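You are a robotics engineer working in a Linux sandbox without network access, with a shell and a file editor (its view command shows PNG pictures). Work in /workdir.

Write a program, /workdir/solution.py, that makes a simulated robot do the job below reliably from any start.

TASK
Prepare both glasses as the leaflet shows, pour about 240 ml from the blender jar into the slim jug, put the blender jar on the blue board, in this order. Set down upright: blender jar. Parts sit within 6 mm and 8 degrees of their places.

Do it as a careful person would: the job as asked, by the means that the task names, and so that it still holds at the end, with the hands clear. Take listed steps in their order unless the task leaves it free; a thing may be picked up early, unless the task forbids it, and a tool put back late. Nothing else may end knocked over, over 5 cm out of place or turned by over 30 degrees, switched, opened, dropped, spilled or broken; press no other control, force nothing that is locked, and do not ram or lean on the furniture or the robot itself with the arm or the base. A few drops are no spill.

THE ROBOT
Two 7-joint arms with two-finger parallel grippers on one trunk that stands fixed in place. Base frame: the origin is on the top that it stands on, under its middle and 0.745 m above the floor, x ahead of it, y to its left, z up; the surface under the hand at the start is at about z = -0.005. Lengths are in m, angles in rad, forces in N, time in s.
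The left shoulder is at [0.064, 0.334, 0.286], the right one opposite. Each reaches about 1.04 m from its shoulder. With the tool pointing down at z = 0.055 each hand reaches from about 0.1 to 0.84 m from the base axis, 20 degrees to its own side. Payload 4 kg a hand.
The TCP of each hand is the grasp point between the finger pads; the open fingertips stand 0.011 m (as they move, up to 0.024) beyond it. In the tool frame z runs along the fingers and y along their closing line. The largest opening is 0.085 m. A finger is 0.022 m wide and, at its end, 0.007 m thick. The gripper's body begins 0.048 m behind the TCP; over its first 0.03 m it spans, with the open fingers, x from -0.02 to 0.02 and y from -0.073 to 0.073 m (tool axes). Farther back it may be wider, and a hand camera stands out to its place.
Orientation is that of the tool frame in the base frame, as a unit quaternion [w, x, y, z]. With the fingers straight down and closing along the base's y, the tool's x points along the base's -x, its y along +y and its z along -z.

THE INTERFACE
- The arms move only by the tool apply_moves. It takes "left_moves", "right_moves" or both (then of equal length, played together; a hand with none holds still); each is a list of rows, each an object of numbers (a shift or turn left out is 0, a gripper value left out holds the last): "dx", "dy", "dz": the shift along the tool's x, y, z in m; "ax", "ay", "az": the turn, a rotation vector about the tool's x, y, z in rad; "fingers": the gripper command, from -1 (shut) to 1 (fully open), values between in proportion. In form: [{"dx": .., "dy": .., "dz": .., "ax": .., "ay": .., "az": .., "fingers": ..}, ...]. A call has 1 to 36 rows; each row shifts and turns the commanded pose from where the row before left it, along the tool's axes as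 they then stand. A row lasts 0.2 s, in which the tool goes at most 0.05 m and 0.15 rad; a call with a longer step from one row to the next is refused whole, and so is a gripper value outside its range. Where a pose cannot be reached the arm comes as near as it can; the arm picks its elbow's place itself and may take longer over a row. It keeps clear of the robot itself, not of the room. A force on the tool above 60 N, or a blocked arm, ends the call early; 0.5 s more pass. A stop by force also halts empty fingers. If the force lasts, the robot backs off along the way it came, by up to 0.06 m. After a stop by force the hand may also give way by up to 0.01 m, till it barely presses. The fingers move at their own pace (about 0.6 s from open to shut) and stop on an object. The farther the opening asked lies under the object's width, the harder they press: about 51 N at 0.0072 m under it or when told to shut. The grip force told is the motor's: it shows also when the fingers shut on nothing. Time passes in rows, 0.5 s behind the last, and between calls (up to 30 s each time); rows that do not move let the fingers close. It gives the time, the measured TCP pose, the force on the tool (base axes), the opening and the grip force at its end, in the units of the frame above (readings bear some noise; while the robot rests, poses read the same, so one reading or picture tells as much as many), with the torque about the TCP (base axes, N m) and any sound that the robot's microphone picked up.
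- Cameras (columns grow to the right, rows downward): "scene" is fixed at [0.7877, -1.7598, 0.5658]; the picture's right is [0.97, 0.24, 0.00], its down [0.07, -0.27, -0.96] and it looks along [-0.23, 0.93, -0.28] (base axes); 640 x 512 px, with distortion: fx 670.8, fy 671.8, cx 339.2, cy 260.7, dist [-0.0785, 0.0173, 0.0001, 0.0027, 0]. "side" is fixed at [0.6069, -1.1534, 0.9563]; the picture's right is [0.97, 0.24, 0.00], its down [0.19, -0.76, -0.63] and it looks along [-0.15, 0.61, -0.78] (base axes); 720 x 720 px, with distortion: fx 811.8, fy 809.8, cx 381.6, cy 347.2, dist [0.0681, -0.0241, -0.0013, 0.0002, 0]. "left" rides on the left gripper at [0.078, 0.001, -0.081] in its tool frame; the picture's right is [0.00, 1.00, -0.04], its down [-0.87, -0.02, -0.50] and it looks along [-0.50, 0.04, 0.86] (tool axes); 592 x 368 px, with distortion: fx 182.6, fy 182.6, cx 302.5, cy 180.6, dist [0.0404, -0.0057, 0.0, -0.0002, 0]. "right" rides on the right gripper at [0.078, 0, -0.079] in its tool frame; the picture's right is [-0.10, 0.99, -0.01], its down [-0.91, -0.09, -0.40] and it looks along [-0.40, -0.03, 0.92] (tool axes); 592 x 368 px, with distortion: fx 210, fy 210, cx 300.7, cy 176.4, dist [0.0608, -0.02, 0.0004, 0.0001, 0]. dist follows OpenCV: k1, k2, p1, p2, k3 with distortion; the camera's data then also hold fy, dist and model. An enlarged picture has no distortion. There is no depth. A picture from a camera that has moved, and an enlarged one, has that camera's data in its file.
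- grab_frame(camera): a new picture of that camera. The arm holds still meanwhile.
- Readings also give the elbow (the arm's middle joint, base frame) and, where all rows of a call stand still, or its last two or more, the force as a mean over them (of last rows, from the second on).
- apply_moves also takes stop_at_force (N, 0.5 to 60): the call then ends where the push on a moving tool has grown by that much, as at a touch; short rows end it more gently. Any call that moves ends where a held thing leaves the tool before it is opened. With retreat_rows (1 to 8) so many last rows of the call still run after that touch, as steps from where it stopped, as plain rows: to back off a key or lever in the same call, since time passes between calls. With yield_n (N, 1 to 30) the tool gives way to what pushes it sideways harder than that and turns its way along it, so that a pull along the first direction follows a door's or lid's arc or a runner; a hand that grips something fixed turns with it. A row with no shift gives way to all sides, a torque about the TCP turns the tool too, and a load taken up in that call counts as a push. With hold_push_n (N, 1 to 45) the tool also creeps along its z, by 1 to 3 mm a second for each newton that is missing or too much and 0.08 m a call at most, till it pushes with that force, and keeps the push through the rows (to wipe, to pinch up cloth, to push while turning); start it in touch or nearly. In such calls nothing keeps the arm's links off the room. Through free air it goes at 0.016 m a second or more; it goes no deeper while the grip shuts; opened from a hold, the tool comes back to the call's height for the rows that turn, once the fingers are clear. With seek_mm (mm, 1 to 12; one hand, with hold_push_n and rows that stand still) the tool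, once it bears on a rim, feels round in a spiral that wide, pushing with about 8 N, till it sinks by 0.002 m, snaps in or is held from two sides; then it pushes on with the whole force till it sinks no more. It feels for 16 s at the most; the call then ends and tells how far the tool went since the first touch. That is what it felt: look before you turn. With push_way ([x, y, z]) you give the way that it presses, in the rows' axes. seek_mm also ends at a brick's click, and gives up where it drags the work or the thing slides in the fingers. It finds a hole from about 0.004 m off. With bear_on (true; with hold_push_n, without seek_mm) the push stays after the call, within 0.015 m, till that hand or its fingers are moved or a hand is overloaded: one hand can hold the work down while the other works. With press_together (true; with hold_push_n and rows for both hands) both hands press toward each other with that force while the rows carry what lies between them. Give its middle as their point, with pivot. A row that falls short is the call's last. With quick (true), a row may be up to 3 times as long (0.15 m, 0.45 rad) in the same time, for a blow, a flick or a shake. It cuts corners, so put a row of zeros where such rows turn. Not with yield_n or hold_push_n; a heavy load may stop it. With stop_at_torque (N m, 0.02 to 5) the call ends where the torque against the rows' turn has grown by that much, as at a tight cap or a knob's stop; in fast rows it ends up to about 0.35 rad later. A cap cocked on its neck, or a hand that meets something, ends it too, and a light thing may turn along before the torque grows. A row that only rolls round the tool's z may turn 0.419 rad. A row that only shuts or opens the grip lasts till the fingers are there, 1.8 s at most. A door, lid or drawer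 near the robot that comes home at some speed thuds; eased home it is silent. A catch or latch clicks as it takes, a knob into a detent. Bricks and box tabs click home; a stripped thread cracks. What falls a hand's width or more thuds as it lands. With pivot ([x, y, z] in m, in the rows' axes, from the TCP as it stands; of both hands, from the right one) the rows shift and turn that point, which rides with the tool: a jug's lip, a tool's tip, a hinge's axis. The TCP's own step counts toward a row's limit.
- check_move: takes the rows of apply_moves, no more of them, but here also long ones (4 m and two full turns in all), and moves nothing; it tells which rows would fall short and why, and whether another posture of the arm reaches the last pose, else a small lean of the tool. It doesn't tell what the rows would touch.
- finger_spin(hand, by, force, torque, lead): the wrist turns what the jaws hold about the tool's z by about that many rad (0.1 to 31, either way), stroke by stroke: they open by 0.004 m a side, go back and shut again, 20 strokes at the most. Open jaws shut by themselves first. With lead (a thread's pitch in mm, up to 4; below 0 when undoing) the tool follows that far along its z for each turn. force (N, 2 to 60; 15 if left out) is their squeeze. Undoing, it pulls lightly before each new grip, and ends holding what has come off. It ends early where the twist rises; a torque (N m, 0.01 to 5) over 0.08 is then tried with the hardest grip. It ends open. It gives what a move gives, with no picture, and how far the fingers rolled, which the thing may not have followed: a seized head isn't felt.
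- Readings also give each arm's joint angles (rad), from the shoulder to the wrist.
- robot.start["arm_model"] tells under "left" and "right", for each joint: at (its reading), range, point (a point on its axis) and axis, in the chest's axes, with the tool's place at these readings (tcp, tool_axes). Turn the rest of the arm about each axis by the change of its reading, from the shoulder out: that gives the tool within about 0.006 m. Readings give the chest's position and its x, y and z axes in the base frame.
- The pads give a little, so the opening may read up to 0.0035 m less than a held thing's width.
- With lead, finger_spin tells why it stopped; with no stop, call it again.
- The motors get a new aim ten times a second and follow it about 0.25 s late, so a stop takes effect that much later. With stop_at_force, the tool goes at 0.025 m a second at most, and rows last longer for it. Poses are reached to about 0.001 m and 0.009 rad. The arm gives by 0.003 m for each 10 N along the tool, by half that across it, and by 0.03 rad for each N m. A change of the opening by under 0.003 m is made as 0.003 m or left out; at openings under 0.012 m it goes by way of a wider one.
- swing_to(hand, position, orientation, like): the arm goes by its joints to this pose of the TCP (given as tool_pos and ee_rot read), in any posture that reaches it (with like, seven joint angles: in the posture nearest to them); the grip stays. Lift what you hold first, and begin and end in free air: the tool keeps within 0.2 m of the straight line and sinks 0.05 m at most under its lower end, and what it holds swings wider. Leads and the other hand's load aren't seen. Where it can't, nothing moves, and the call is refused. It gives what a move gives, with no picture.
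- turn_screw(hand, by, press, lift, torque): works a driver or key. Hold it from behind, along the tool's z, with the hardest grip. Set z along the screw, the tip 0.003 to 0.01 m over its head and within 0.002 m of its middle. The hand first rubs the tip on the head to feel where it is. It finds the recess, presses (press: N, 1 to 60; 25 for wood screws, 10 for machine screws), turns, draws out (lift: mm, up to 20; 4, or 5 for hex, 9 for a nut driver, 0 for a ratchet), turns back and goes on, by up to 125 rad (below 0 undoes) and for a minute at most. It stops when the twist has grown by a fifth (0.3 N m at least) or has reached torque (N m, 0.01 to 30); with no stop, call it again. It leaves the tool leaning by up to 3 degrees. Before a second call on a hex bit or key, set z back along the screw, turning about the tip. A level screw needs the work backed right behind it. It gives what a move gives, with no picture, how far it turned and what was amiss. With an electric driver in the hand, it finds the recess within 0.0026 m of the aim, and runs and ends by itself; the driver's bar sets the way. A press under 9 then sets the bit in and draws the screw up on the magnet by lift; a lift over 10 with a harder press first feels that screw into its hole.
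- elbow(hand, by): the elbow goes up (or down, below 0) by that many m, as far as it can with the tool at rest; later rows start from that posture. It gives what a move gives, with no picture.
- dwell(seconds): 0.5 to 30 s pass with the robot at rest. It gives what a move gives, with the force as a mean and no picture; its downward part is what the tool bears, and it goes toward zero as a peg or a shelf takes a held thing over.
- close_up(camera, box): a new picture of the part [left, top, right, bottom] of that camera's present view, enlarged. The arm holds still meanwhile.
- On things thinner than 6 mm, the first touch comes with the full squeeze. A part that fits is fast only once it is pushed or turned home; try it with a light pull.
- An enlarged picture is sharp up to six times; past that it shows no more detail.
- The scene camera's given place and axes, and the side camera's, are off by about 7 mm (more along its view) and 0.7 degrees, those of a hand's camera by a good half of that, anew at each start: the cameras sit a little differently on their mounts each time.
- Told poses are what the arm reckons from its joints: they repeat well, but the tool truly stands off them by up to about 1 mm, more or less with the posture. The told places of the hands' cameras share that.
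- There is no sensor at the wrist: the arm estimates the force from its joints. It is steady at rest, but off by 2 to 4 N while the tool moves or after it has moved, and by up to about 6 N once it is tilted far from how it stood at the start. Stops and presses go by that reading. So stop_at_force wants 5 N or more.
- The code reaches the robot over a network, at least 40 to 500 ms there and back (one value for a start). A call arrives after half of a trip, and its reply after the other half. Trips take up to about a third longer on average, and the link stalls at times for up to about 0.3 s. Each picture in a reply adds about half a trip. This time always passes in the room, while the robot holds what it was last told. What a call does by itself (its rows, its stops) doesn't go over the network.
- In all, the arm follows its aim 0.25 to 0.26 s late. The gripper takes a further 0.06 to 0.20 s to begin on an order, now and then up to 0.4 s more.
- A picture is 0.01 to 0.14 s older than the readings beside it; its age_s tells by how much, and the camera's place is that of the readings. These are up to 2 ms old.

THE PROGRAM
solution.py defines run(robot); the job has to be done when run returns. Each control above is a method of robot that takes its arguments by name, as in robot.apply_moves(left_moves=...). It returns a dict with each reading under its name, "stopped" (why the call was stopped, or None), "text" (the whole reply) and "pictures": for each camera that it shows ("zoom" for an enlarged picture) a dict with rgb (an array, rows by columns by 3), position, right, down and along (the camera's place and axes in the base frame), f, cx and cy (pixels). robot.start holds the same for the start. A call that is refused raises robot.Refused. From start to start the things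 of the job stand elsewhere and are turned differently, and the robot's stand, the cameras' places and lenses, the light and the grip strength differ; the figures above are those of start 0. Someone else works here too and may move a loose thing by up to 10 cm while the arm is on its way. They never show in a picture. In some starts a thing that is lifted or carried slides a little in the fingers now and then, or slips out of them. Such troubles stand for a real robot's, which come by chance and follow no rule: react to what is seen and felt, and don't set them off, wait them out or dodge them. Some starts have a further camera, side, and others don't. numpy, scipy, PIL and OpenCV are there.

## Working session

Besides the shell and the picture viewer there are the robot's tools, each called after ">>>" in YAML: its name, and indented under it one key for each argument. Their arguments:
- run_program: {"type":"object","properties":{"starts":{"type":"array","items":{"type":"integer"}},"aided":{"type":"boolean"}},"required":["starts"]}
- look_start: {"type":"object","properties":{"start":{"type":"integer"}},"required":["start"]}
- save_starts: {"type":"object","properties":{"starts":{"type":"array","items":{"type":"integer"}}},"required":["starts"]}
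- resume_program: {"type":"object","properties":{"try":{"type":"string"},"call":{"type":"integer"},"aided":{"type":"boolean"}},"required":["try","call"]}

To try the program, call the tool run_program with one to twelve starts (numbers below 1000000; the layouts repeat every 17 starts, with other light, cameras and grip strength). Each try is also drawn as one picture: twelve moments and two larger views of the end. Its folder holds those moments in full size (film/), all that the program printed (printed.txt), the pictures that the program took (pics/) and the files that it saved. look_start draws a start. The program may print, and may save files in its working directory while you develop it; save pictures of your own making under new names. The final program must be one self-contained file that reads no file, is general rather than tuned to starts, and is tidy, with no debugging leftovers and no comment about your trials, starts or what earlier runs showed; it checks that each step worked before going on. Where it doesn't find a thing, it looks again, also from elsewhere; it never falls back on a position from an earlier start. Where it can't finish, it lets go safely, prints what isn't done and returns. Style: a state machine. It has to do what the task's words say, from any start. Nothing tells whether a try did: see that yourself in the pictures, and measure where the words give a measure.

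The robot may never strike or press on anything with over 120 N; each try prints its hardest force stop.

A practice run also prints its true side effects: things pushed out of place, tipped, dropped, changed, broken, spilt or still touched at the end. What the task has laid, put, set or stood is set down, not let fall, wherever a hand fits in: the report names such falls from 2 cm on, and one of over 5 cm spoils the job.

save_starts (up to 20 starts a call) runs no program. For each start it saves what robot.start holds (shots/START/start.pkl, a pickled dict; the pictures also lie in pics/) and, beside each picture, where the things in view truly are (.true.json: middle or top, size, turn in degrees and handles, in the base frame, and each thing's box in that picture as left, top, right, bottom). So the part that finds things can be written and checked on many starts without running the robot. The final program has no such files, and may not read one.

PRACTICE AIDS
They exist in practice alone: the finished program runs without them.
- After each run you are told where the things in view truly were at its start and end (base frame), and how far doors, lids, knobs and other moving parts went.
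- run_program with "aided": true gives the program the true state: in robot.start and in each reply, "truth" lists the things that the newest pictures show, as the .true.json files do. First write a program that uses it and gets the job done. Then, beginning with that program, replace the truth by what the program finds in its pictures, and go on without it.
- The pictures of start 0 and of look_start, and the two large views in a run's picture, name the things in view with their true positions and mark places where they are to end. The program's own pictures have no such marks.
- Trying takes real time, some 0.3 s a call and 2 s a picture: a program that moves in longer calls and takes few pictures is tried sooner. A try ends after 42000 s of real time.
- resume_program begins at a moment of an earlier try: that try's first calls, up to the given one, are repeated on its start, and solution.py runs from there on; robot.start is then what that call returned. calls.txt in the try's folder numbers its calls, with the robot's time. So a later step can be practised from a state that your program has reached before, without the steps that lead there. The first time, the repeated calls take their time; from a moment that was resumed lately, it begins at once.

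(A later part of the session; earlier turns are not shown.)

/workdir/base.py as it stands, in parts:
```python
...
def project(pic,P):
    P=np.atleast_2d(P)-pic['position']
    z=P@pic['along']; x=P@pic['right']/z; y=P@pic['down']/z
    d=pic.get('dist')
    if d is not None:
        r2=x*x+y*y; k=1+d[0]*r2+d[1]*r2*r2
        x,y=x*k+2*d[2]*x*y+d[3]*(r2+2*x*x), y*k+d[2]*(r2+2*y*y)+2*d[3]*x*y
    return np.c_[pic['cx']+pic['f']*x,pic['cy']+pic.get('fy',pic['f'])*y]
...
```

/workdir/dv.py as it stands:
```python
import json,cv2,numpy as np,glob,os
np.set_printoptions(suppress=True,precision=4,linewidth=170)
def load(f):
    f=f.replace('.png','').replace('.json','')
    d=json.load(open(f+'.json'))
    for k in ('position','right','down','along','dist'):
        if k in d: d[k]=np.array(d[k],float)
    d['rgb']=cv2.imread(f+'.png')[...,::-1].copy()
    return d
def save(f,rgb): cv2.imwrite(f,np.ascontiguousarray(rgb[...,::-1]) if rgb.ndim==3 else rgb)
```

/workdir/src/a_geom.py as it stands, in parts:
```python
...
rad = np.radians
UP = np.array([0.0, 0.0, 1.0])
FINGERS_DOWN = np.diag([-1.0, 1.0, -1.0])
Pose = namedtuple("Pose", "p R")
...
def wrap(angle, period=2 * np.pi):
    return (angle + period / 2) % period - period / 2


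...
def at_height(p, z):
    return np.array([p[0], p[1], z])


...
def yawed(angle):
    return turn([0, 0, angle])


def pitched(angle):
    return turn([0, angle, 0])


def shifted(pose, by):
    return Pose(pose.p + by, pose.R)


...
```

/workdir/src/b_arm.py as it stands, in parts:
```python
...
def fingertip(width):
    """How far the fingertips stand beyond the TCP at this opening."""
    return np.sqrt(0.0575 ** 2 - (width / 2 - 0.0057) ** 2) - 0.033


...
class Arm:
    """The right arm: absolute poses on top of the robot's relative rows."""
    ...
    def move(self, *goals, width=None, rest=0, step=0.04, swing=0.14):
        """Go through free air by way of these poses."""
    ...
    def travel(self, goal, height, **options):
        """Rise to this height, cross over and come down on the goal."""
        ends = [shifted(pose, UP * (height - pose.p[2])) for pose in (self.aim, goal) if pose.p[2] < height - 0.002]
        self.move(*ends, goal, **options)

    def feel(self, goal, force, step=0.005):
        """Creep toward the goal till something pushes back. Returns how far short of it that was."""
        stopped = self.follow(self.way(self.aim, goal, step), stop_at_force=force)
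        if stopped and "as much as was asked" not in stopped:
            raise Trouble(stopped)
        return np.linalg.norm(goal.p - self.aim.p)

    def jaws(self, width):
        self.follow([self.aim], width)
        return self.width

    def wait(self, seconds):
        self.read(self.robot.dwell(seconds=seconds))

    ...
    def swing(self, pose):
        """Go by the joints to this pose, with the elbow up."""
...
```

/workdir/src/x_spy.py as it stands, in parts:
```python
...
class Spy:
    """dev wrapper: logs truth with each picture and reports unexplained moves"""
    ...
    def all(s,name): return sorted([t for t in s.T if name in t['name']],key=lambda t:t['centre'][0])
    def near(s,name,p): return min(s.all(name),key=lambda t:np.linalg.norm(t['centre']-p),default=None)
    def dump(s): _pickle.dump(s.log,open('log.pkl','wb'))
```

```bash
cd /workdir
cat > src/x_ice.py <<'E'

def run(robot):
    spy=Spy(robot)
    try: work(spy)
    except Trouble as e: print('TROUBLE',spy.tag,e)
    finally: spy.dump(); print(' '*2600)
def work(robot):
    np.set_printoptions(suppress=True,precision=4)
    arm=Arm(robot)
    b=robot.all('blue board')[0]; z0=b['foot_top_z'][1]; by=rad(b['yaw']); B=at_height(b['centre'],z0); H=z0+0.2
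    def rel(tag,name,ref,yaw=0):
        t=robot.near(name,ref); print(tag,robot.n,name,((np.array(t['centre'])-ref)@yawed(yaw)*1000).round(1),'yaw',round(wrap(t['yaw']-np.degrees(yaw),180)),'tilt',t['tilt'],'w',arm.width,arm.squeeze,'F',arm.force)
    arm.swing(Pose(B+UP*0.3,yawed(by+np.pi)@FINGERS_DOWN)); arm.wait(0.5)
    for i,t in enumerate(robot.all('ice cube')):
        c=np.array(t['centre']); rim=at_height(robot.all('juice glass')[i]['centre'],z0+0.079); sy=by
        off=UP*(0.001+fingertip(0.033))
        g=max([Pose(c+off,yawed(rad(t['yaw'])+k*np.pi)@FINGERS_DOWN) for k in (0,1)],key=arm.ease)
        q=max([Pose(rim+UP*(fingertip(0.033)-(0.032,0.026)[i]),yawed(sy+k*np.pi)@FINGERS_DOWN) for k in (0,1)],key=arm.ease)
        arm.travel(shifted(g,UP*0.03),H,width=0.046); arm.feel(g,10); arm.jaws(0.029); rel('grip','ice cube',c)
        arm.travel(shifted(q,UP*0.065),H,rest=2); arm.feel(q,6); rel('down','ice cube',rim,sy)
        arm.jaws((0.034,0.038)[i]); arm.wait(1); rel('open%d'%i,'ice cube',rim,sy); arm.move(shifted(arm.aim,UP*0.01),step=0.015); rel('left','ice cube',rim,sy)
        arm.jaws(0.013)
        top=Pose(at_height(rim,z0+0.034+fingertip(0.013)),q.R)
        print('short',arm.feel(shifted(top,-UP*0.003),6,0.002)); rel('press','ice cube',rim,sy); rel('press','juice glass',rim,sy)
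        a=arm.aim; arm.move(Pose(a.p+yawed(sy)@[0.003,-0.003,0],yawed(rad(12))@a.R),step=0.001,swing=0.05,rest=2); rel('drag','ice cube',rim,sy)
        arm.move(shifted(arm.aim,UP*0.004),step=0.001); arm.move(shifted(arm.aim,UP*0.06),step=0.015); rel('after','ice cube',rim,sy); rel('after','juice glass',rim,sy)
    print('DONE')
E
cat src/a_geom.py src/b_arm.py src/x_spy.py src/x_ice.py > solution.py
```

```text
(no output)
```

>>> run_program:
  starts: [0,1,2,3,4,5]
  aided: true

```text
start 0: the program ran to its end; ended at 75 s after 29 calls; force stops 0; side effects: none; picture: runs/013_start0/film.png
truly, at the start (base frame, m): teak glass stand middle [0.495, -0.567, 0.015], turned -46.0 degrees; steel glass saucer middle [0.329, -0.613, 0.016], turned 149.0 degrees; juice glass middle [0.403, -0.371, 0.046], turned -48.0 degrees; big ice cube middle [0.431, -0.733, 0.026], turned 97.0 degrees; lime wheel middle [0.266, -0.385, 0.043], turned -136.0 degrees; steel glass saucer middle [0.242, -0.499, 0.016], turned 26.0 degrees; juice glass middle [0.576, -0.788, 0.046], turned -6.0 degrees; big ice cube middle [0.502, -0.741, 0.026], turned 24.0 degrees; lime wheel middle [0.312, -0.34, 0.043], turned -136.0 degrees; blender jar middle [0.702, -0.66, 0.064], turned 172.0 degrees; slim jug middle [0.622, -0.522, 0.075], turned 143.0 degrees; blue board middle [0.481, -0.581, 0.001], turned -46.0 degrees; basket middle [0.441, 0.072, 0.01], turned 134.0 degrees; napkin middle [0.29, -0.076, 0.01], its own corners [[0.307, -0.128, -0.004], [0.215, -0.087, 0.018], [0.233, -0.087, 0.009], [0.383, -0.077, -0.004]], 29% lying open; juice leaflet middle [0.642, -0.266, 0.128], turned -38.0 degrees
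truly, at the end (base frame, m): teak glass stand middle [0.495, -0.567, 0.015], turned -46.0 degrees; steel glass saucer middle [0.329, -0.613, 0.016], turned 149.0 degrees; juice glass middle [0.403, -0.374, 0.046], turned -46.0 degrees; big ice cube middle [0.405, -0.378, 0.026], turned -42.0 degrees; lime wheel middle [0.266, -0.385, 0.043], turned -136.0 degrees; steel glass saucer middle [0.242, -0.499, 0.016], turned 26.0 degrees; juice glass middle [0.576, -0.792, 0.046], turned 3.0 degrees; big ice cube middle [0.575, -0.787, 0.026], turned 146.0 degrees; lime wheel middle [0.312, -0.341, 0.043], turned -136.0 degrees; blender jar middle [0.702, -0.66, 0.064], turned 172.0 degrees; slim jug middle [0.622, -0.522, 0.075], turned 143.0 degrees; blue board middle [0.481, -0.581, 0.001], turned -46.0 degrees; oval ice dish middle [0.467, -0.735, 0.013], turned -5.0 degrees; yellow sweet box right front ear middle [0.862, -0.85, -0.003], turned to -0.0 degrees (shut 90.0, open 0.0); mango sweet middle [0.837, -0.571, 0.041], turned 136.0 degrees; mango sweet middle [0.878, -0.62, 0.046], turned 93.0 degrees
truly, parts that move: yellow sweet box right front ear turns from 90 (shut) to 0 (open) degrees: -0 at the start, -0 to -0 on the way, -0 at the end; yellow sweet box inner wall turns from 90 (shut) to 0 (open) degrees: 0 at the start, 0 to 0 on the way, 0 at the end

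start 1: the program ran to its end; ended at 69 s after 28 calls; force stops 0; side effects: none; picture: runs/013_start1/film.png
truly, at the start (base frame, m): teak glass stand middle [0.483, -0.57, 0.01], turned -54.0 degrees; steel glass saucer middle [0.313, -0.577, 0.011], turned 139.0 degrees; juice glass middle [0.387, -0.373, 0.041], turned -11.0 degrees; big ice cube middle [0.445, -0.728, 0.021], turned 89.0 degrees; lime wheel middle [0.248, -0.37, 0.038], turned -138.0 degrees; steel glass saucer middle [0.212, -0.485, 0.011], turned 163.0 degrees; juice glass middle [0.579, -0.767, 0.041], turned 159.0 degrees; big ice cube middle [0.389, -0.723, 0.021], turned -156.0 degrees; lime wheel middle [0.292, -0.331, 0.038], turned -138.0 degrees; blender jar middle [0.685, -0.66, 0.059], turned 82.0 degrees; slim jug middle [0.59, -0.529, 0.07], turned 148.0 degrees; blue board middle [0.452, -0.577, -0.004], turned -48.0 degrees; basket middle [0.443, 0.07, 0.005], turned 131.0 degrees; napkin middle [0.284, -0.069, 0.005], its own corners [[0.299, -0.122, -0.009], [0.209, -0.076, 0.013], [0.227, -0.078, 0.004], [0.377, -0.075, -0.009]], 29% lying open
truly, at the end (base frame, m): teak glass stand middle [0.483, -0.57, 0.01], turned -54.0 degrees; steel glass saucer middle [0.313, -0.577, 0.011], turned 139.0 degrees; juice glass middle [0.386, -0.376, 0.041], turned -7.0 degrees; big ice cube middle [0.574, -0.764, 0.021], turned 137.0 degrees; lime wheel middle [0.248, -0.37, 0.038], turned -138.0 degrees; steel glass saucer middle [0.212, -0.485, 0.011], turned 163.0 degrees; juice glass middle [0.577, -0.771, 0.041], turned 161.0 degrees; big ice cube middle [0.387, -0.38, 0.021], turned -28.0 degrees; lime wheel middle [0.292, -0.331, 0.038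], turned -138.0 degrees; blender jar middle [0.685, -0.66, 0.059], turned 82.0 degrees; slim jug middle [0.59, -0.529, 0.07], turned 148.0 degrees; blue board middle [0.452, -0.577, -0.004], turned -48.0 degrees; oval ice dish middle [0.417, -0.73, 0.008], turned -175.0 degrees; yellow sweet box right front ear middle [0.816, -0.872, -0.008], turned to -0.0 degrees (shut 90.0, open 0.0); mango sweet middle [0.806, -0.592, 0.034], turned 133.0 degrees; mango sweet middle [0.844, -0.643, 0.034], turned 130.0 degrees
truly, parts that move: yellow sweet box right front ear turns from 90 (shut) to 0 (open) degrees: -0 at the start, -0 to -0 on the way, -0 at the end

start 2: the program ran to its end; ended at 63 s after 28 calls; force stops 0; side effects: none; picture: runs/013_start2/film.png
truly, at the start (base frame, m): teak glass stand middle [0.484, -0.552, 0.013], turned -54.0 degrees; steel glass saucer middle [0.332, -0.58, 0.014], turned 10.0 degrees; juice glass middle [0.374, -0.384, 0.044], turned -137.0 degrees; big ice cube middle [0.403, -0.742, 0.024], turned 143.0 degrees; lime wheel middle [0.246, -0.365, 0.038], turned -136.0 degrees; steel glass saucer middle [0.213, -0.488, 0.014], turned -117.0 degrees; juice glass middle [0.57, -0.729, 0.044], turned 63.0 degrees; big ice cube middle [0.416, -0.691, 0.024], turned -22.0 degrees; lime wheel middle [0.291, -0.322, 0.038], turned -136.0 degrees; blender jar middle [0.705, -0.637, 0.062], turned -149.0 degrees; slim jug middle [0.596, -0.493, 0.073], turned 178.0 degrees; blue board middle [0.461, -0.561, -0.001], turned -46.0 degrees; basket middle [0.431, 0.071, 0.008], turned 134.0 degrees; napkin middle [0.28, -0.076, 0.008], its own corners [[0.297, -0.128, -0.006], [0.204, -0.086, 0.016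], [0.223, -0.087, 0.007], [0.373, -0.077, -0.006]], 29% lying open
truly, at the end (base frame, m): teak glass stand middle [0.484, -0.552, 0.013], turned -54.0 degrees; steel glass saucer middle [0.332, -0.58, 0.014], turned 10.0 degrees; juice glass middle [0.374, -0.387, 0.044], turned -135.0 degrees; big ice cube middle [0.375, -0.385, 0.024], turned -44.0 degrees; lime wheel middle [0.246, -0.365, 0.038], turned -136.0 degrees; steel glass saucer middle [0.213, -0.488, 0.014], turned -117.0 degrees; juice glass middle [0.57, -0.733, 0.044], turned 71.0 degrees; big ice cube middle [0.572, -0.74, 0.024], turned -36.0 degrees; lime wheel middle [0.291, -0.322, 0.038], turned -136.0 degrees; blender jar middle [0.705, -0.637, 0.062], turned -149.0 degrees; slim jug middle [0.596, -0.493, 0.073], turned 178.0 degrees; blue board middle [0.461, -0.561, -0.001], turned -46.0 degrees; oval ice dish middle [0.406, -0.714, 0.011], turned 86.0 degrees; mango sweet middle [0.825, -0.573, 0.038], turned 136.0 degrees; mango sweet middle [0.866, -0.622, 0.038], turned 133.0 degrees; yellow sweet box right front ear middle [0.849, -0.852, -0.005], turned to -0.0 degrees (shut 90.0, open 0.0)
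truly, parts that move: yellow sweet box right front ear turns from 90 (shut) to 0 (open) degrees: -0 at the start, -0 to -0 on the way, -0 at the end

start 3: the program ran to its end; ended at 89 s after 30 calls; force stops 0; side effects: none; picture: runs/013_start3/film.png
truly, at the start (base frame, m): teak glass stand middle [0.468, -0.56, 0.012], turned -47.0 degrees; steel glass saucer middle [0.298, -0.598, 0.013], turned -128.0 degrees; juice glass middle [0.376, -0.407, 0.044], turned -34.0 degrees; big ice cube middle [0.381, -0.746, 0.023], turned -157.0 degrees; lime wheel middle [0.245, -0.372, 0.04], turned -137.0 degrees; steel glass saucer middle [0.231, -0.475, 0.013], turned 38.0 degrees; juice glass middle [0.559, -0.75, 0.044], turned -48.0 degrees; big ice cube middle [0.423, -0.712, 0.023], turned -170.0 degrees; lime wheel middle [0.287, -0.333, 0.04], turned -137.0 degrees; blender jar middle [0.676, -0.655, 0.061], turned -174.0 degrees; slim jug middle [0.588, -0.512, 0.072], turned -172.0 degrees; blue board middle [0.454, -0.574, -0.002], turned -47.0 degrees; basket middle [0.412, 0.068, 0.007], turned 133.0 degrees; napkin middle [0.26, -0.079, 0.007], its own corners [[0.277, -0.131, -0.007], [0.185, -0.089, 0.016], [0.203, -0.09, 0.006], [0.353, -0.08, -0.007]], 29% lying open; juice leaflet middle [0.617, -0.267, 0.125], turned -43.0 degrees
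truly, at the end (base frame, m): teak glass stand middle [0.468, -0.56, 0.012], turned -47.0 degrees; steel glass saucer middle [0.298, -0.598, 0.013], turned -128.0 degrees; juice glass middle [0.376, -0.41, 0.044], turned -32.0 degrees; big ice cube middle [0.373, -0.407, 0.023], turned 136.0 degrees; lime wheel middle [0.245, -0.372, 0.04], turned -137.0 degrees; steel glass saucer middle [0.231, -0.475, 0.013], turned 38.0 degrees; juice glass middle [0.559, -0.753, 0.044], turned -40.0 degrees; big ice cube middle [0.563, -0.756, 0.023], turned -31.0 degrees; lime wheel middle [0.287, -0.333, 0.04], turned -137.0 degrees; blender jar middle [0.676, -0.655, 0.061], turned -174.0 degrees; slim jug middle [0.588, -0.512, 0.072], turned -172.0 degrees; blue board middle [0.454, -0.574, -0.002], turned -47.0 degrees; oval ice dish middle [0.412, -0.731, 0.01], turned 19.0 degrees; mango sweet middle [0.803, -0.578, 0.037], turned 135.0 degrees; yellow sweet box right front ear middle [0.826, -0.857, -0.006], turned to -0.0 degrees (shut 90.0, open 0.0); mango sweet middle [0.844, -0.628, 0.037], turned 133.0 degrees
truly, parts that move: yellow sweet box right front ear turns from 90 (shut) to 0 (open) degrees: -0 at the start, -0 to -0 on the way, -0 at the end

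start 4: the program ran to its end; ended at 84 s after 30 calls; force stops 0; side effects: none; picture: runs/013_start4/film.png
truly, at the start (base frame, m): teak glass stand middle [0.469, -0.564, 0.012], turned -42.0 degrees; steel glass saucer middle [0.333, -0.619, 0.013], turned 90.0 degrees; juice glass middle [0.402, -0.364, 0.044], turned -57.0 degrees; big ice cube middle [0.416, -0.686, 0.023], turned 43.0 degrees; lime wheel middle [0.26, -0.383, 0.04], turned -137.0 degrees; steel glass saucer middle [0.229, -0.497, 0.013], turned 139.0 degrees; juice glass middle [0.59, -0.753, 0.044], turned 157.0 degrees; big ice cube middle [0.436, -0.739, 0.023], turned -156.0 degrees; lime wheel middle [0.307, -0.34, 0.04], turned -137.0 degrees; blender jar middle [0.705, -0.664, 0.061], turned 88.0 degrees; slim jug middle [0.617, -0.534, 0.072], turned 136.0 degrees; blue board middle [0.469, -0.585, -0.002], turned -47.0 degrees; basket middle [0.459, 0.036, 0.007], turned 133.0 degrees; small steel cup middle [0.283, -0.361, 0.024], turned -47.0 degrees; napkin middle [0.304, -0.108, 0.007], its own corners [[0.321, -0.161, -0.007], [0.229, -0.118, 0.016], [0.248, -0.119, 0.006], [0.398, -0.111, -0.007]], 29% lying open; oval ice dish middle [0.429, -0.712, 0.01], turned -76.0 degrees
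truly, at the end (base frame, m): teak glass stand middle [0.469, -0.564, 0.012], turned -42.0 degrees; steel glass saucer middle [0.333, -0.619, 0.013], turned 90.0 degrees; juice glass middle [0.402, -0.366, 0.044], turned -54.0 degrees; big ice cube middle [0.404, -0.37, 0.023], turned -43.0 degrees; lime wheel middle [0.26, -0.383, 0.04], turned -137.0 degrees; steel glass saucer middle [0.229, -0.497, 0.013], turned 139.0 degrees; juice glass middle [0.589, -0.757, 0.044], turned 166.0 degrees; big ice cube middle [0.592, -0.759, 0.023], turned -36.0 degrees; lime wheel middle [0.307, -0.34, 0.04], turned -137.0 degrees; blender jar middle [0.705, -0.664, 0.061], turned 88.0 degrees; slim jug middle [0.617, -0.534, 0.072], turned 136.0 degrees; blue board middle [0.469, -0.585, -0.002], turned -47.0 degrees; oval ice dish middle [0.429, -0.712, 0.01], turned -76.0 degrees; mango sweet middle [0.841, -0.615, 0.037], turned 135.0 degrees; mango sweet middle [0.881, -0.666, 0.043], turned 42.0 degrees; yellow sweet box right front ear middle [0.859, -0.895, -0.006], turned to -0.0 degrees (shut 90.0, open 0.0)
truly, parts that move: yellow sweet box right front ear turns from 90 (shut) to 0 (open) degrees: -0 at the start, -0 to -0 on the way, -0 at the end

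start 5: the program ran to its end; ended at 79 s after 29 calls; force stops 0; side effects: none; picture: runs/013_start5/film.png
truly, at the start (base frame, m): teak glass stand middle [0.465, -0.546, 0.014], turned -48.0 degrees; steel glass saucer middle [0.294, -0.595, 0.015], turned -19.0 degrees; juice glass middle [0.381, -0.36, 0.046], turned 39.0 degrees; big ice cube middle [0.39, -0.742, 0.025], turned -125.0 degrees; lime wheel middle [0.245, -0.355, 0.041], turned -138.0 degrees; steel glass saucer middle [0.234, -0.466, 0.015], turned 167.0 degrees; juice glass middle [0.562, -0.763, 0.046], turned -142.0 degrees; big ice cube middle [0.43, -0.692, 0.025], turned -27.0 degrees; lime wheel middle [0.286, -0.317, 0.041], turned -138.0 degrees; blender jar middle [0.681, -0.66, 0.063], turned -118.0 degrees; slim jug middle [0.594, -0.513, 0.074], turned -179.0 degrees; blue board middle [0.451, -0.56, 0.0], turned -48.0 degrees; napkin middle [0.283, -0.071, 0.009], its own corners [[0.299, -0.124, -0.005], [0.208, -0.08, 0.018], [0.227, -0.081, 0.008], [0.376, -0.075, -0.005]], 29% lying open
truly, at the end (base frame, m): teak glass stand middle [0.465, -0.546, 0.014], turned -48.0 degrees; steel glass saucer middle [0.294, -0.595, 0.015], turned -19.0 degrees; juice glass middle [0.381, -0.362, 0.046], turned 42.0 degrees; big ice cube middle [0.379, -0.361, 0.025], turned 136.0 degrees; lime wheel middle [0.245, -0.355, 0.041], turned -138.0 degrees; steel glass saucer middle [0.234, -0.466, 0.015], turned 167.0 degrees; juice glass middle [0.562, -0.767, 0.046], turned -131.0 degrees; big ice cube middle [0.565, -0.772, 0.025], turned -28.0 degrees; lime wheel middle [0.286, -0.317, 0.041], turned -138.0 degrees; blender jar middle [0.681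, -0.66, 0.063], turned -118.0 degrees; slim jug middle [0.594, -0.513, 0.074], turned -179.0 degrees; blue board middle [0.451, -0.56, 0.0], turned -48.0 degrees; oval ice dish middle [0.411, -0.723, 0.012], turned 60.0 degrees; yellow sweet box right front ear middle [0.828, -0.865, -0.004], turned to -0.0 degrees (shut 90.0, open 0.0); mango sweet middle [0.813, -0.585, 0.039], turned -46.0 degrees; mango sweet middle [0.852, -0.636, 0.039], turned 131.0 degrees
truly, parts that move: yellow sweet box right front ear turns from 90 (shut) to 0 (open) degrees: -0 at the start, -0 to -0 on the way, -0 at the end
```

```bash
cd /workdir && for s in 0 1 2 3 4 5; do echo == $s; grep -v -E "^grip|^left|^ *$" runs/013_start$s/printed.txt | sed 's/ice cube/ice/; s/juice glass/GLASS/' | cut -c1-120 ; done
```

```text
== 0
down 7 ice [  0.   0. -33.] yaw 0 tilt 0 w 0.0326 19.7 F [ 0.3 -0.1 -0.1]
open0 9 ice [  5.  -2. -60.] yaw 1 tilt 0 w 0.0333 0.0 F [1.3 0.1 0.9]
short 0.003305565486736023
press 12 ice [  5.  -2. -60.] yaw 1 tilt 0 w 0.0131 0.2 F [ 0.6  0.7 -0.7]
press 12 GLASS [  0.7   0.7 -40. ] yaw -2 tilt 0 w 0.0131 0.2 F [ 0.6  0.7 -0.7]
drag 13 ice [  6.4  -3.4 -60. ] yaw 4 tilt 0 w 0.0131 0.1 F [1.8 0.7 0.7]
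after 15 ice [  6.4  -3.4 -60. ] yaw 4 tilt 0 w 0.0131 0.0 F [ 1.1  0.4 -0.5]
after 15 GLASS [  2.2  -2.1 -40. ] yaw 0 tilt 0 w 0.0131 0.0 F [ 1.1  0.4 -0.5]
down 21 ice [ -0.7  -0.7 -28. ] yaw 0 tilt 0 w 0.0326 19.8 F [0.8 0.7 1.3]
open1 23 ice [ -4.3   2.8 -60. ] yaw 3 tilt 0 w 0.0378 0.1 F [1.3 0.1 2.6]
short 0.0
press 26 ice [ -3.6   3.5 -60. ] yaw 3 tilt 0 w 0.0125 0.0 F [ 1.8 -0.1  2.7]
press 26 GLASS [  0.7  -0.7 -40. ] yaw 40 tilt 0 w 0.0125 0.0 F [ 1.8 -0.1  2.7]
drag 27 ice [ -1.4  -0.  -60. ] yaw 12 tilt 0 w 0.0125 0.0 F [-0.6  0.7  5.2]
after 29 ice [ -1.4  -0.  -60. ] yaw 12 tilt 0 w 0.0128 0.0 F [0.4 0.5 1.2]
after 29 GLASS [  2.9  -2.8 -40. ] yaw 49 tilt 0 w 0.0128 0.0 F [0.4 0.5 1.2]
DONE
== 1
down 7 ice [ -1.4  -0.1 -33. ] yaw 1 tilt 0 w 0.0328 16.2 F [-0.3 -0.5 -0.5]
open0 9 ice [  3.6  -1.9 -60. ] yaw 16 tilt 0 w 0.0328 0.0 F [-0.2 -0.6  0. ]
short 0.0036055654867360246
press 12 ice [  3.6  -1.9 -60. ] yaw 16 tilt 0 w 0.0128 0.0 F [-0.5 -0.1  0.8]
press 12 GLASS [  0.   0. -40.] yaw 37 tilt 0 w 0.0128 0.0 F [-0.5 -0.1  0.8]
drag 13 ice [  5.2  -4.7 -60. ] yaw 20 tilt 0 w 0.0128 0.1 F [ 0.2 -0.9  0.7]
after 15 ice [  5.2  -4.7 -60. ] yaw 20 tilt 0 w 0.0128 0.0 F [-0.9 -0.9  1.2]
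after 15 GLASS [  1.6  -2.8 -40. ] yaw 41 tilt 0 w 0.0128 0.0 F [-0.9 -0.9  1.2]
down 20 ice [ -1.4  -0.1 -28. ] yaw 1 tilt 0 w 0.0328 16.7 F [-1.3 -1.   0.4]
open1 22 ice [ -6.5   1.8 -60. ] yaw 2 tilt 0 w 0.0376 0.1 F [-0.7 -1.4  1.3]
short 0.003905565486736026
press 25 ice [ -7.1   1.  -60. ] yaw 1 tilt 0 w 0.0128 0.1 F [ 0.3 -0.6  0.9]
press 25 GLASS [ -0.7   0.7 -40. ] yaw 25 tilt 0 w 0.0128 0.1 F [ 0.3 -0.6  0.9]
drag 26 ice [ -5.6  -1.7 -60. ] yaw 5 tilt 0 w 0.0128 0.1 F [ 0.2 -0.5  2.5]
after 28 ice [ -5.6  -1.7 -60. ] yaw 5 tilt 0 w 0.0128 0.0 F [-1.6  0.1 -0.3]
after 28 GLASS [  1.6  -4.2 -40. ] yaw 29 tilt 0 w 0.0128 0.0 F [-1.6  0.1 -0.3]
DONE
== 2
down 7 ice [ -1.4  -0.  -33. ] yaw 0 tilt 0 w 0.0328 17.2 F [-0.5  1.4 -2.5]
open0 9 ice [ -0.    1.4 -60. ] yaw -1 tilt 0 w 0.0335 0.0 F [-1.2  1.7 -1.4]
short 0.003205565486736034
press 12 ice [ -0.    1.4 -60. ] yaw -1 tilt 0 w 0.0123 0.1 F [-1.6  0.6 -0.7]
press 12 GLASS [  0.   0. -40.] yaw 89 tilt 0 w 0.0123 0.1 F [-1.6  0.6 -0.7]
drag 13 ice [  1.4   0.  -60. ] yaw 2 tilt 0 w 0.0123 0.1 F [-0.2  2.6  2.8]
after 15 ice [  1.4   0.  -60. ] yaw 2 tilt 0 w 0.0127 0.0 F [-2.1  1.4 -1.6]
after 15 GLASS [  2.2  -2.1 -40. ] yaw -89 tilt 0 w 0.0127 0.0 F [-2.1  1.4 -1.6]
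down 20 ice [ -0.7  -0.7 -28. ] yaw 0 tilt 0 w 0.0328 17.1 F [0.2 1.9 0.9]
open1 22 ice [  5.7  -4.1 -60. ] yaw 2 tilt 0 w 0.0376 0.0 F [0.  2.2 1.2]
short 0.0
press 25 ice [  5.7  -4.1 -60. ] yaw 2 tilt 0 w 0.0127 0.0 F [-1.6  0.5  3.5]
press 25 GLASS [  0.   0. -40.] yaw -71 tilt 0 w 0.0127 0.0 F [-1.6  0.5  3.5]
drag 26 ice [  9.3  -6.2 -60. ] yaw 10 tilt 0 w 0.0127 0.1 F [-2.2  3.8  3. ]
after 28 ice [  9.3  -6.2 -60. ] yaw 10 tilt 0 w 0.0127 0.0 F [-0.8  1.4 -1.5]
after 28 GLASS [  2.9  -2.8 -40. ] yaw -63 tilt 0 w 0.0127 0.0 F [-0.8  1.4 -1.5]
DONE
== 3
down 8 ice [  0.7  -0.7 -33. ] yaw 1 tilt 0 w 0.0327 31.9 F [0.7 0.1 0.8]
open0 10 ice [ -3.5  -0.8 -60. ] yaw 1 tilt 0 w 0.0333 0.0 F [0.8 0.2 1.4]
short 0.0038055654867360164
press 13 ice [ -2.8  -0.1 -60. ] yaw 0 tilt 0 w 0.0129 0.0 F [1.7 0.4 2.1]
press 13 GLASS [  0.   0. -39.] yaw 13 tilt 0 w 0.0129 0.0 F [1.7 0.4 2.1]
drag 14 ice [ -2.   -2.2 -60. ] yaw 3 tilt 0 w 0.0129 0.0 F [1.2 0.6 0.8]
after 16 ice [ -2.   -2.2 -60. ] yaw 3 tilt 0 w 0.0132 0.1 F [ 0.2  0.3 -1.3]
after 16 GLASS [  2.2  -2.  -39. ] yaw 15 tilt 0 w 0.0132 0.1 F [ 0.2  0.3 -1.3]
down 22 ice [ -0.7   0.7 -29. ] yaw 1 tilt 0 w 0.0327 32.4 F [0.9 0.  1.8]
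open1 24 ice [  5.   -0.5 -60. ] yaw 8 tilt 0 w 0.0381 0.1 F [ 0.9 -0.4  2.8]
short 0.0
press 27 ice [  5.   -0.5 -60. ] yaw 8 tilt 0 w 0.0132 0.0 F [0.2 1.5 6.1]
press 27 GLASS [  0.   0. -39.] yaw -1 tilt 0 w 0.0132 0.0 F [0.2 1.5 6.1]
drag 28 ice [  7.8  -0.4 -60. ] yaw 16 tilt 0 w 0.0132 0.1 F [0.4 1.3 6.5]
after 30 ice [  7.1  -1.2 -60. ] yaw 16 tilt 0 w 0.0132 0.0 F [ 0.   1.6 -0.6]
after 30 GLASS [  2.2  -2.  -39. ] yaw 7 tilt 0 w 0.0132 0.0 F [ 0.   1.6 -0.6]
DONE
== 4
down 8 ice [ -1.4  -0.  -34. ] yaw 0 tilt 0 w 0.0328 21.1 F [-0.2  0.2 -0.3]
open0 10 ice [  4.3  -1.3 -60. ] yaw 2 tilt 0 w 0.0344 0.0 F [-0.1  0.2 -0.1]
short 0.0029055654867360184
press 13 ice [  3.6  -0.6 -60. ] yaw 2 tilt 0 w 0.0125 0.0 F [-0.2  0.5  0.2]
press 13 GLASS [ -0.7   0.7 -39. ] yaw -10 tilt 0 w 0.0125 0.0 F [-0.2  0.5  0.2]
drag 14 ice [  5.8  -2.6 -60. ] yaw 4 tilt 0 w 0.0125 0.0 F [0.2 0.4 2. ]
after 16 ice [  5.8  -2.6 -60. ] yaw 4 tilt 0 w 0.0125 0.0 F [ 0.4  0.  -0.8]
after 16 GLASS [  1.5  -1.4 -39. ] yaw -7 tilt 0 w 0.0125 0.0 F [ 0.4  0.  -0.8]
down 22 ice [  0.7   0.7 -27. ] yaw 1 tilt 0 w 0.0328 22.5 F [ 0.4 -1.2 -0.1]
open1 24 ice [  4.2   0.1 -60. ] yaw 1 tilt 0 w 0.0377 0.1 F [ 0.7 -0.5  0.1]
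short 0.0
press 27 ice [  4.2   0.1 -60. ] yaw 1 tilt 0 w 0.0125 0.0 F [0.9 1.2 2.9]
press 27 GLASS [  0.   0. -39.] yaw 23 tilt 0 w 0.0125 0.0 F [0.9 1.2 2.9]
drag 28 ice [  7.2  -2.6 -60. ] yaw 11 tilt 0 w 0.0125 0.1 F [0.9 1.6 1. ]
after 30 ice [  5.8  -2.6 -60. ] yaw 11 tilt 0 w 0.0127 0.0 F [ 0.4 -0.3 -1.5]
after 30 GLASS [  2.2  -3.5 -39. ] yaw 33 tilt 0 w 0.0127 0.0 F [ 0.4 -0.3 -1.5]
DONE
== 5
down 8 ice [  3.6  -0.5 -36. ] yaw 1 tilt 1 w 0.0324 15.9 F [0.7 0.8 0.8]
open0 10 ice [ -1.4  -0.1 -60. ] yaw 1 tilt 0 w 0.0347 0.0 F [0.5 0.9 0.9]
short 0.0035055654867360286
press 13 ice [ -1.4  -0.1 -60. ] yaw 2 tilt 0 w 0.0128 0.0 F [0.4 1.7 1.5]
press 13 GLASS [  0.   0. -39.] yaw 87 tilt 0 w 0.0128 0.0 F [0.4 1.7 1.5]
drag 14 ice [ -0.6  -2.2 -60. ] yaw 4 tilt 0 w 0.0128 0.1 F [0.  1.  1.8]
after 16 ice [ -0.6  -2.2 -60. ] yaw 4 tilt 0 w 0.0128 0.0 F [ 0.3  1.5 -0.4]
after 16 GLASS [  1.5  -1.3 -39. ] yaw -90 tilt 0 w 0.0128 0.0 F [ 0.3  1.5 -0.4]
down 21 ice [ -0.7   0.7 -28. ] yaw 1 tilt 1 w 0.0328 17.2 F [-0.2  0.7  0.4]
open1 23 ice [  5.1  -1.9 -60. ] yaw 9 tilt 0 w 0.038 0.1 F [-0.3  0.9  0.5]
short 0.0
press 26 ice [  5.1  -1.9 -60. ] yaw 9 tilt 0 w 0.0128 0.0 F [0.1 1.2 5.2]
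press 26 GLASS [  0.7   0.7 -39. ] yaw 86 tilt 0 w 0.0128 0.0 F [0.1 1.2 5.2]
drag 27 ice [  8.7  -3.8 -60. ] yaw 20 tilt 0 w 0.0128 0.0 F [0.4 1.7 5.1]
after 29 ice [  8.7  -3.8 -60. ] yaw 20 tilt 0 w 0.0131 0.1 F [-0.1  1.5 -1.3]
after 29 GLASS [  3.   -2.7 -39. ] yaw -83 tilt 0 w 0.0131 0.1 F [-0.1  1.5 -1.3]
DONE
```

```bash
cd /workdir && python3 - <<'E'
import pickle,glob,numpy as np,cv2
from dv import *
from base import project
out=[]
for s in (1,5,9,11):
    L=pickle.load(open(f'runs/012_start{s}/log.pkl','rb')); F=[f for f in sorted(glob.glob(f'runs/012_start{s}/pics/*.png')) if not '/000_' in f]
    print(len(L),len(F))
    k=0
    for e,f in zip(L,F):
        if e['tag']=='over ice cube':
            d=load(f); T=sorted([t for t in e['truth'] if 'ice cube' in t['name']],key=lambda t:t['centre'][0]); t=T[k]; k+=1
            print(f,t)
            a=np.radians(t['yaw']); g=np.linspace(-0.035,0.035,350); X,Y=np.meshgrid(g,-g)
            P=np.array(t['centre'])+[0,0,0.012]+X.reshape(-1,1)*[np.cos(a),np.sin(a),0]+Y.reshape(-1,1)*[-np.sin(a),np.cos(a),0]
            uv=project(d,P).astype(np.float32).reshape(350,350,2)
            out.append(cv2.remap(d['rgb'],uv[...,0],uv[...,1],cv2.INTER_CUBIC))
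save('tmp/a.png',np.vstack([np.hstack(out[:4]),np.hstack(out[4:8])]))
E
```

```text
36 36
runs/012_start1/pics/037_zoom.png {'name': 'big ice cube', 'centre': [0.389, -0.723, 0.021], 'size': [0.038, 0.034, 0.03], 'yaw': -156.0, 'tilt': 0, 'foot_top_z': [0.006, 0.036]}
runs/012_start1/pics/039_zoom.png {'name': 'big ice cube', 'centre': [0.445, -0.728, 0.021], 'size': [0.038, 0.034, 0.03], 'yaw': 89.0, 'tilt': 0, 'foot_top_z': [0.006, 0.036]}
32 32
runs/012_start5/pics/038_zoom.png {'name': 'big ice cube', 'centre': [0.39, -0.742, 0.025], 'size': [0.038, 0.034, 0.03], 'yaw': -125.0, 'tilt': 0, 'foot_top_z': [0.01, 0.04]}
runs/012_start5/pics/041_zoom.png {'name': 'big ice cube', 'centre': [0.43, -0.692, 0.025], 'size': [0.038, 0.034, 0.03], 'yaw': -27.0, 'tilt': 0, 'foot_top_z': [0.01, 0.04]}
32 32
runs/012_start9/pics/035_zoom.png {'name': 'big ice cube', 'centre': [0.402, -0.709, 0.024], 'size': [0.038, 0.034, 0.03], 'yaw': -16.0, 'tilt': 0, 'foot_top_z': [0.009, 0.039]}
runs/012_start9/pics/037_zoom.png {'name': 'big ice cube', 'centre': [0.453, -0.716, 0.024], 'size': [0.038, 0.034, 0.03], 'yaw': 11.0, 'tilt': 0, 'foot_top_z': [0.009, 0.039]}
32 32
runs/012_start11/pics/037_zoom.png {'name': 'big ice cube', 'centre': [0.402, -0.668, 0.031], 'size': [0.038, 0.034, 0.03], 'yaw': 18.0, 'tilt': 0, 'foot_top_z': [0.016, 0.046]}
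runs/012_start11/pics/039_zoom.png {'name': 'big ice cube', 'centre': [0.453, -0.693, 0.031], 'size': [0.038, 0.034, 0.03], 'yaw': 46.0, 'tilt': 0, 'foot_top_z': [0.016, 0.046]}
```

View /workdir/tmp/a.png

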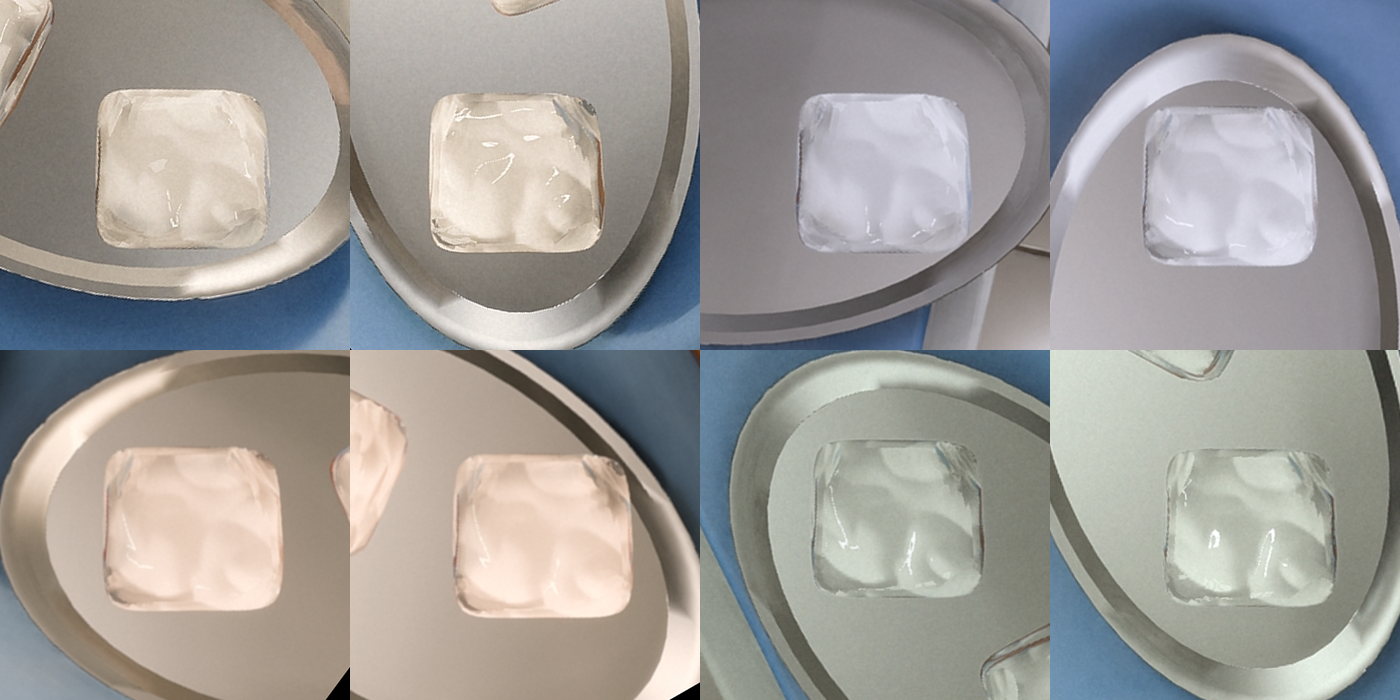

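```bash
cd /workdir
cat > src/x_ice.py <<'E'

def run(robot):
    spy=Spy(robot)
    try: work(spy)
    except Trouble as e: print('TROUBLE',spy.tag,e)
    finally: spy.dump(); print(' '*2600)
def work(robot):
    np.set_printoptions(suppress=True,precision=4)
    arm=Arm(robot)
    b=robot.all('blue board')[0]; z0=b['foot_top_z'][1]; by=rad(b['yaw']); B=at_height(b['centre'],z0); H=z0+0.2
    def rel(tag,name,ref,yaw=0):
        t=robot.near(name,ref); print(tag,robot.n,name,((np.array(t['centre'])-ref)@yawed(yaw)*1000).round(1),'yaw',round(wrap(t['yaw']-np.degrees(yaw),360)),'tilt',t['tilt'],'w',arm.width,arm.squeeze,'F',arm.force)
    arm.swing(Pose(B+UP*0.3,yawed(by+np.pi)@FINGERS_DOWN)); arm.wait(0.5)
    for i,t in enumerate(robot.all('ice cube')):
        c=np.array(t['centre']); rim=at_height(robot.all('juice glass')[i]['centre'],z0+0.079); sy=by
        off=UP*(0.002+fingertip(0.033))
        g=max([Pose(c+off,yawed(rad(t['yaw'])+k*np.pi)@FINGERS_DOWN) for k in (0,1)],key=arm.ease)
        q=max([Pose(rim+UP*(fingertip(0.033)-(0.035,0.032)[i]),yawed(sy)@pitched(rad((0,6)[i]))@yawed(k*np.pi)@FINGERS_DOWN) for k in (0,1)],key=arm.ease)
        arm.travel(shifted(g,UP*0.03),H,width=0.046); arm.feel(g,10); arm.jaws(0.029); rel('grip','ice cube',c)
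        arm.travel(shifted(q,UP*0.065),H,rest=2); arm.feel(q,6); rel('down','ice cube',rim,sy); t=dict(robot.near('ice cube',rim))
        arm.jaws(0.0335); arm.wait(1); rel('open%d'%i,'ice cube',np.array(t['centre']),rad(t['yaw'])); arm.jaws(0.026); arm.move(shifted(arm.aim,UP*0.06),step=0.015); rel('left','ice cube',rim,sy); rel('left','juice glass',rim,sy)
    print('DONE')
E
cat src/a_geom.py src/b_arm.py src/x_spy.py src/x_ice.py > solution.py
```

```text
(no output)
```

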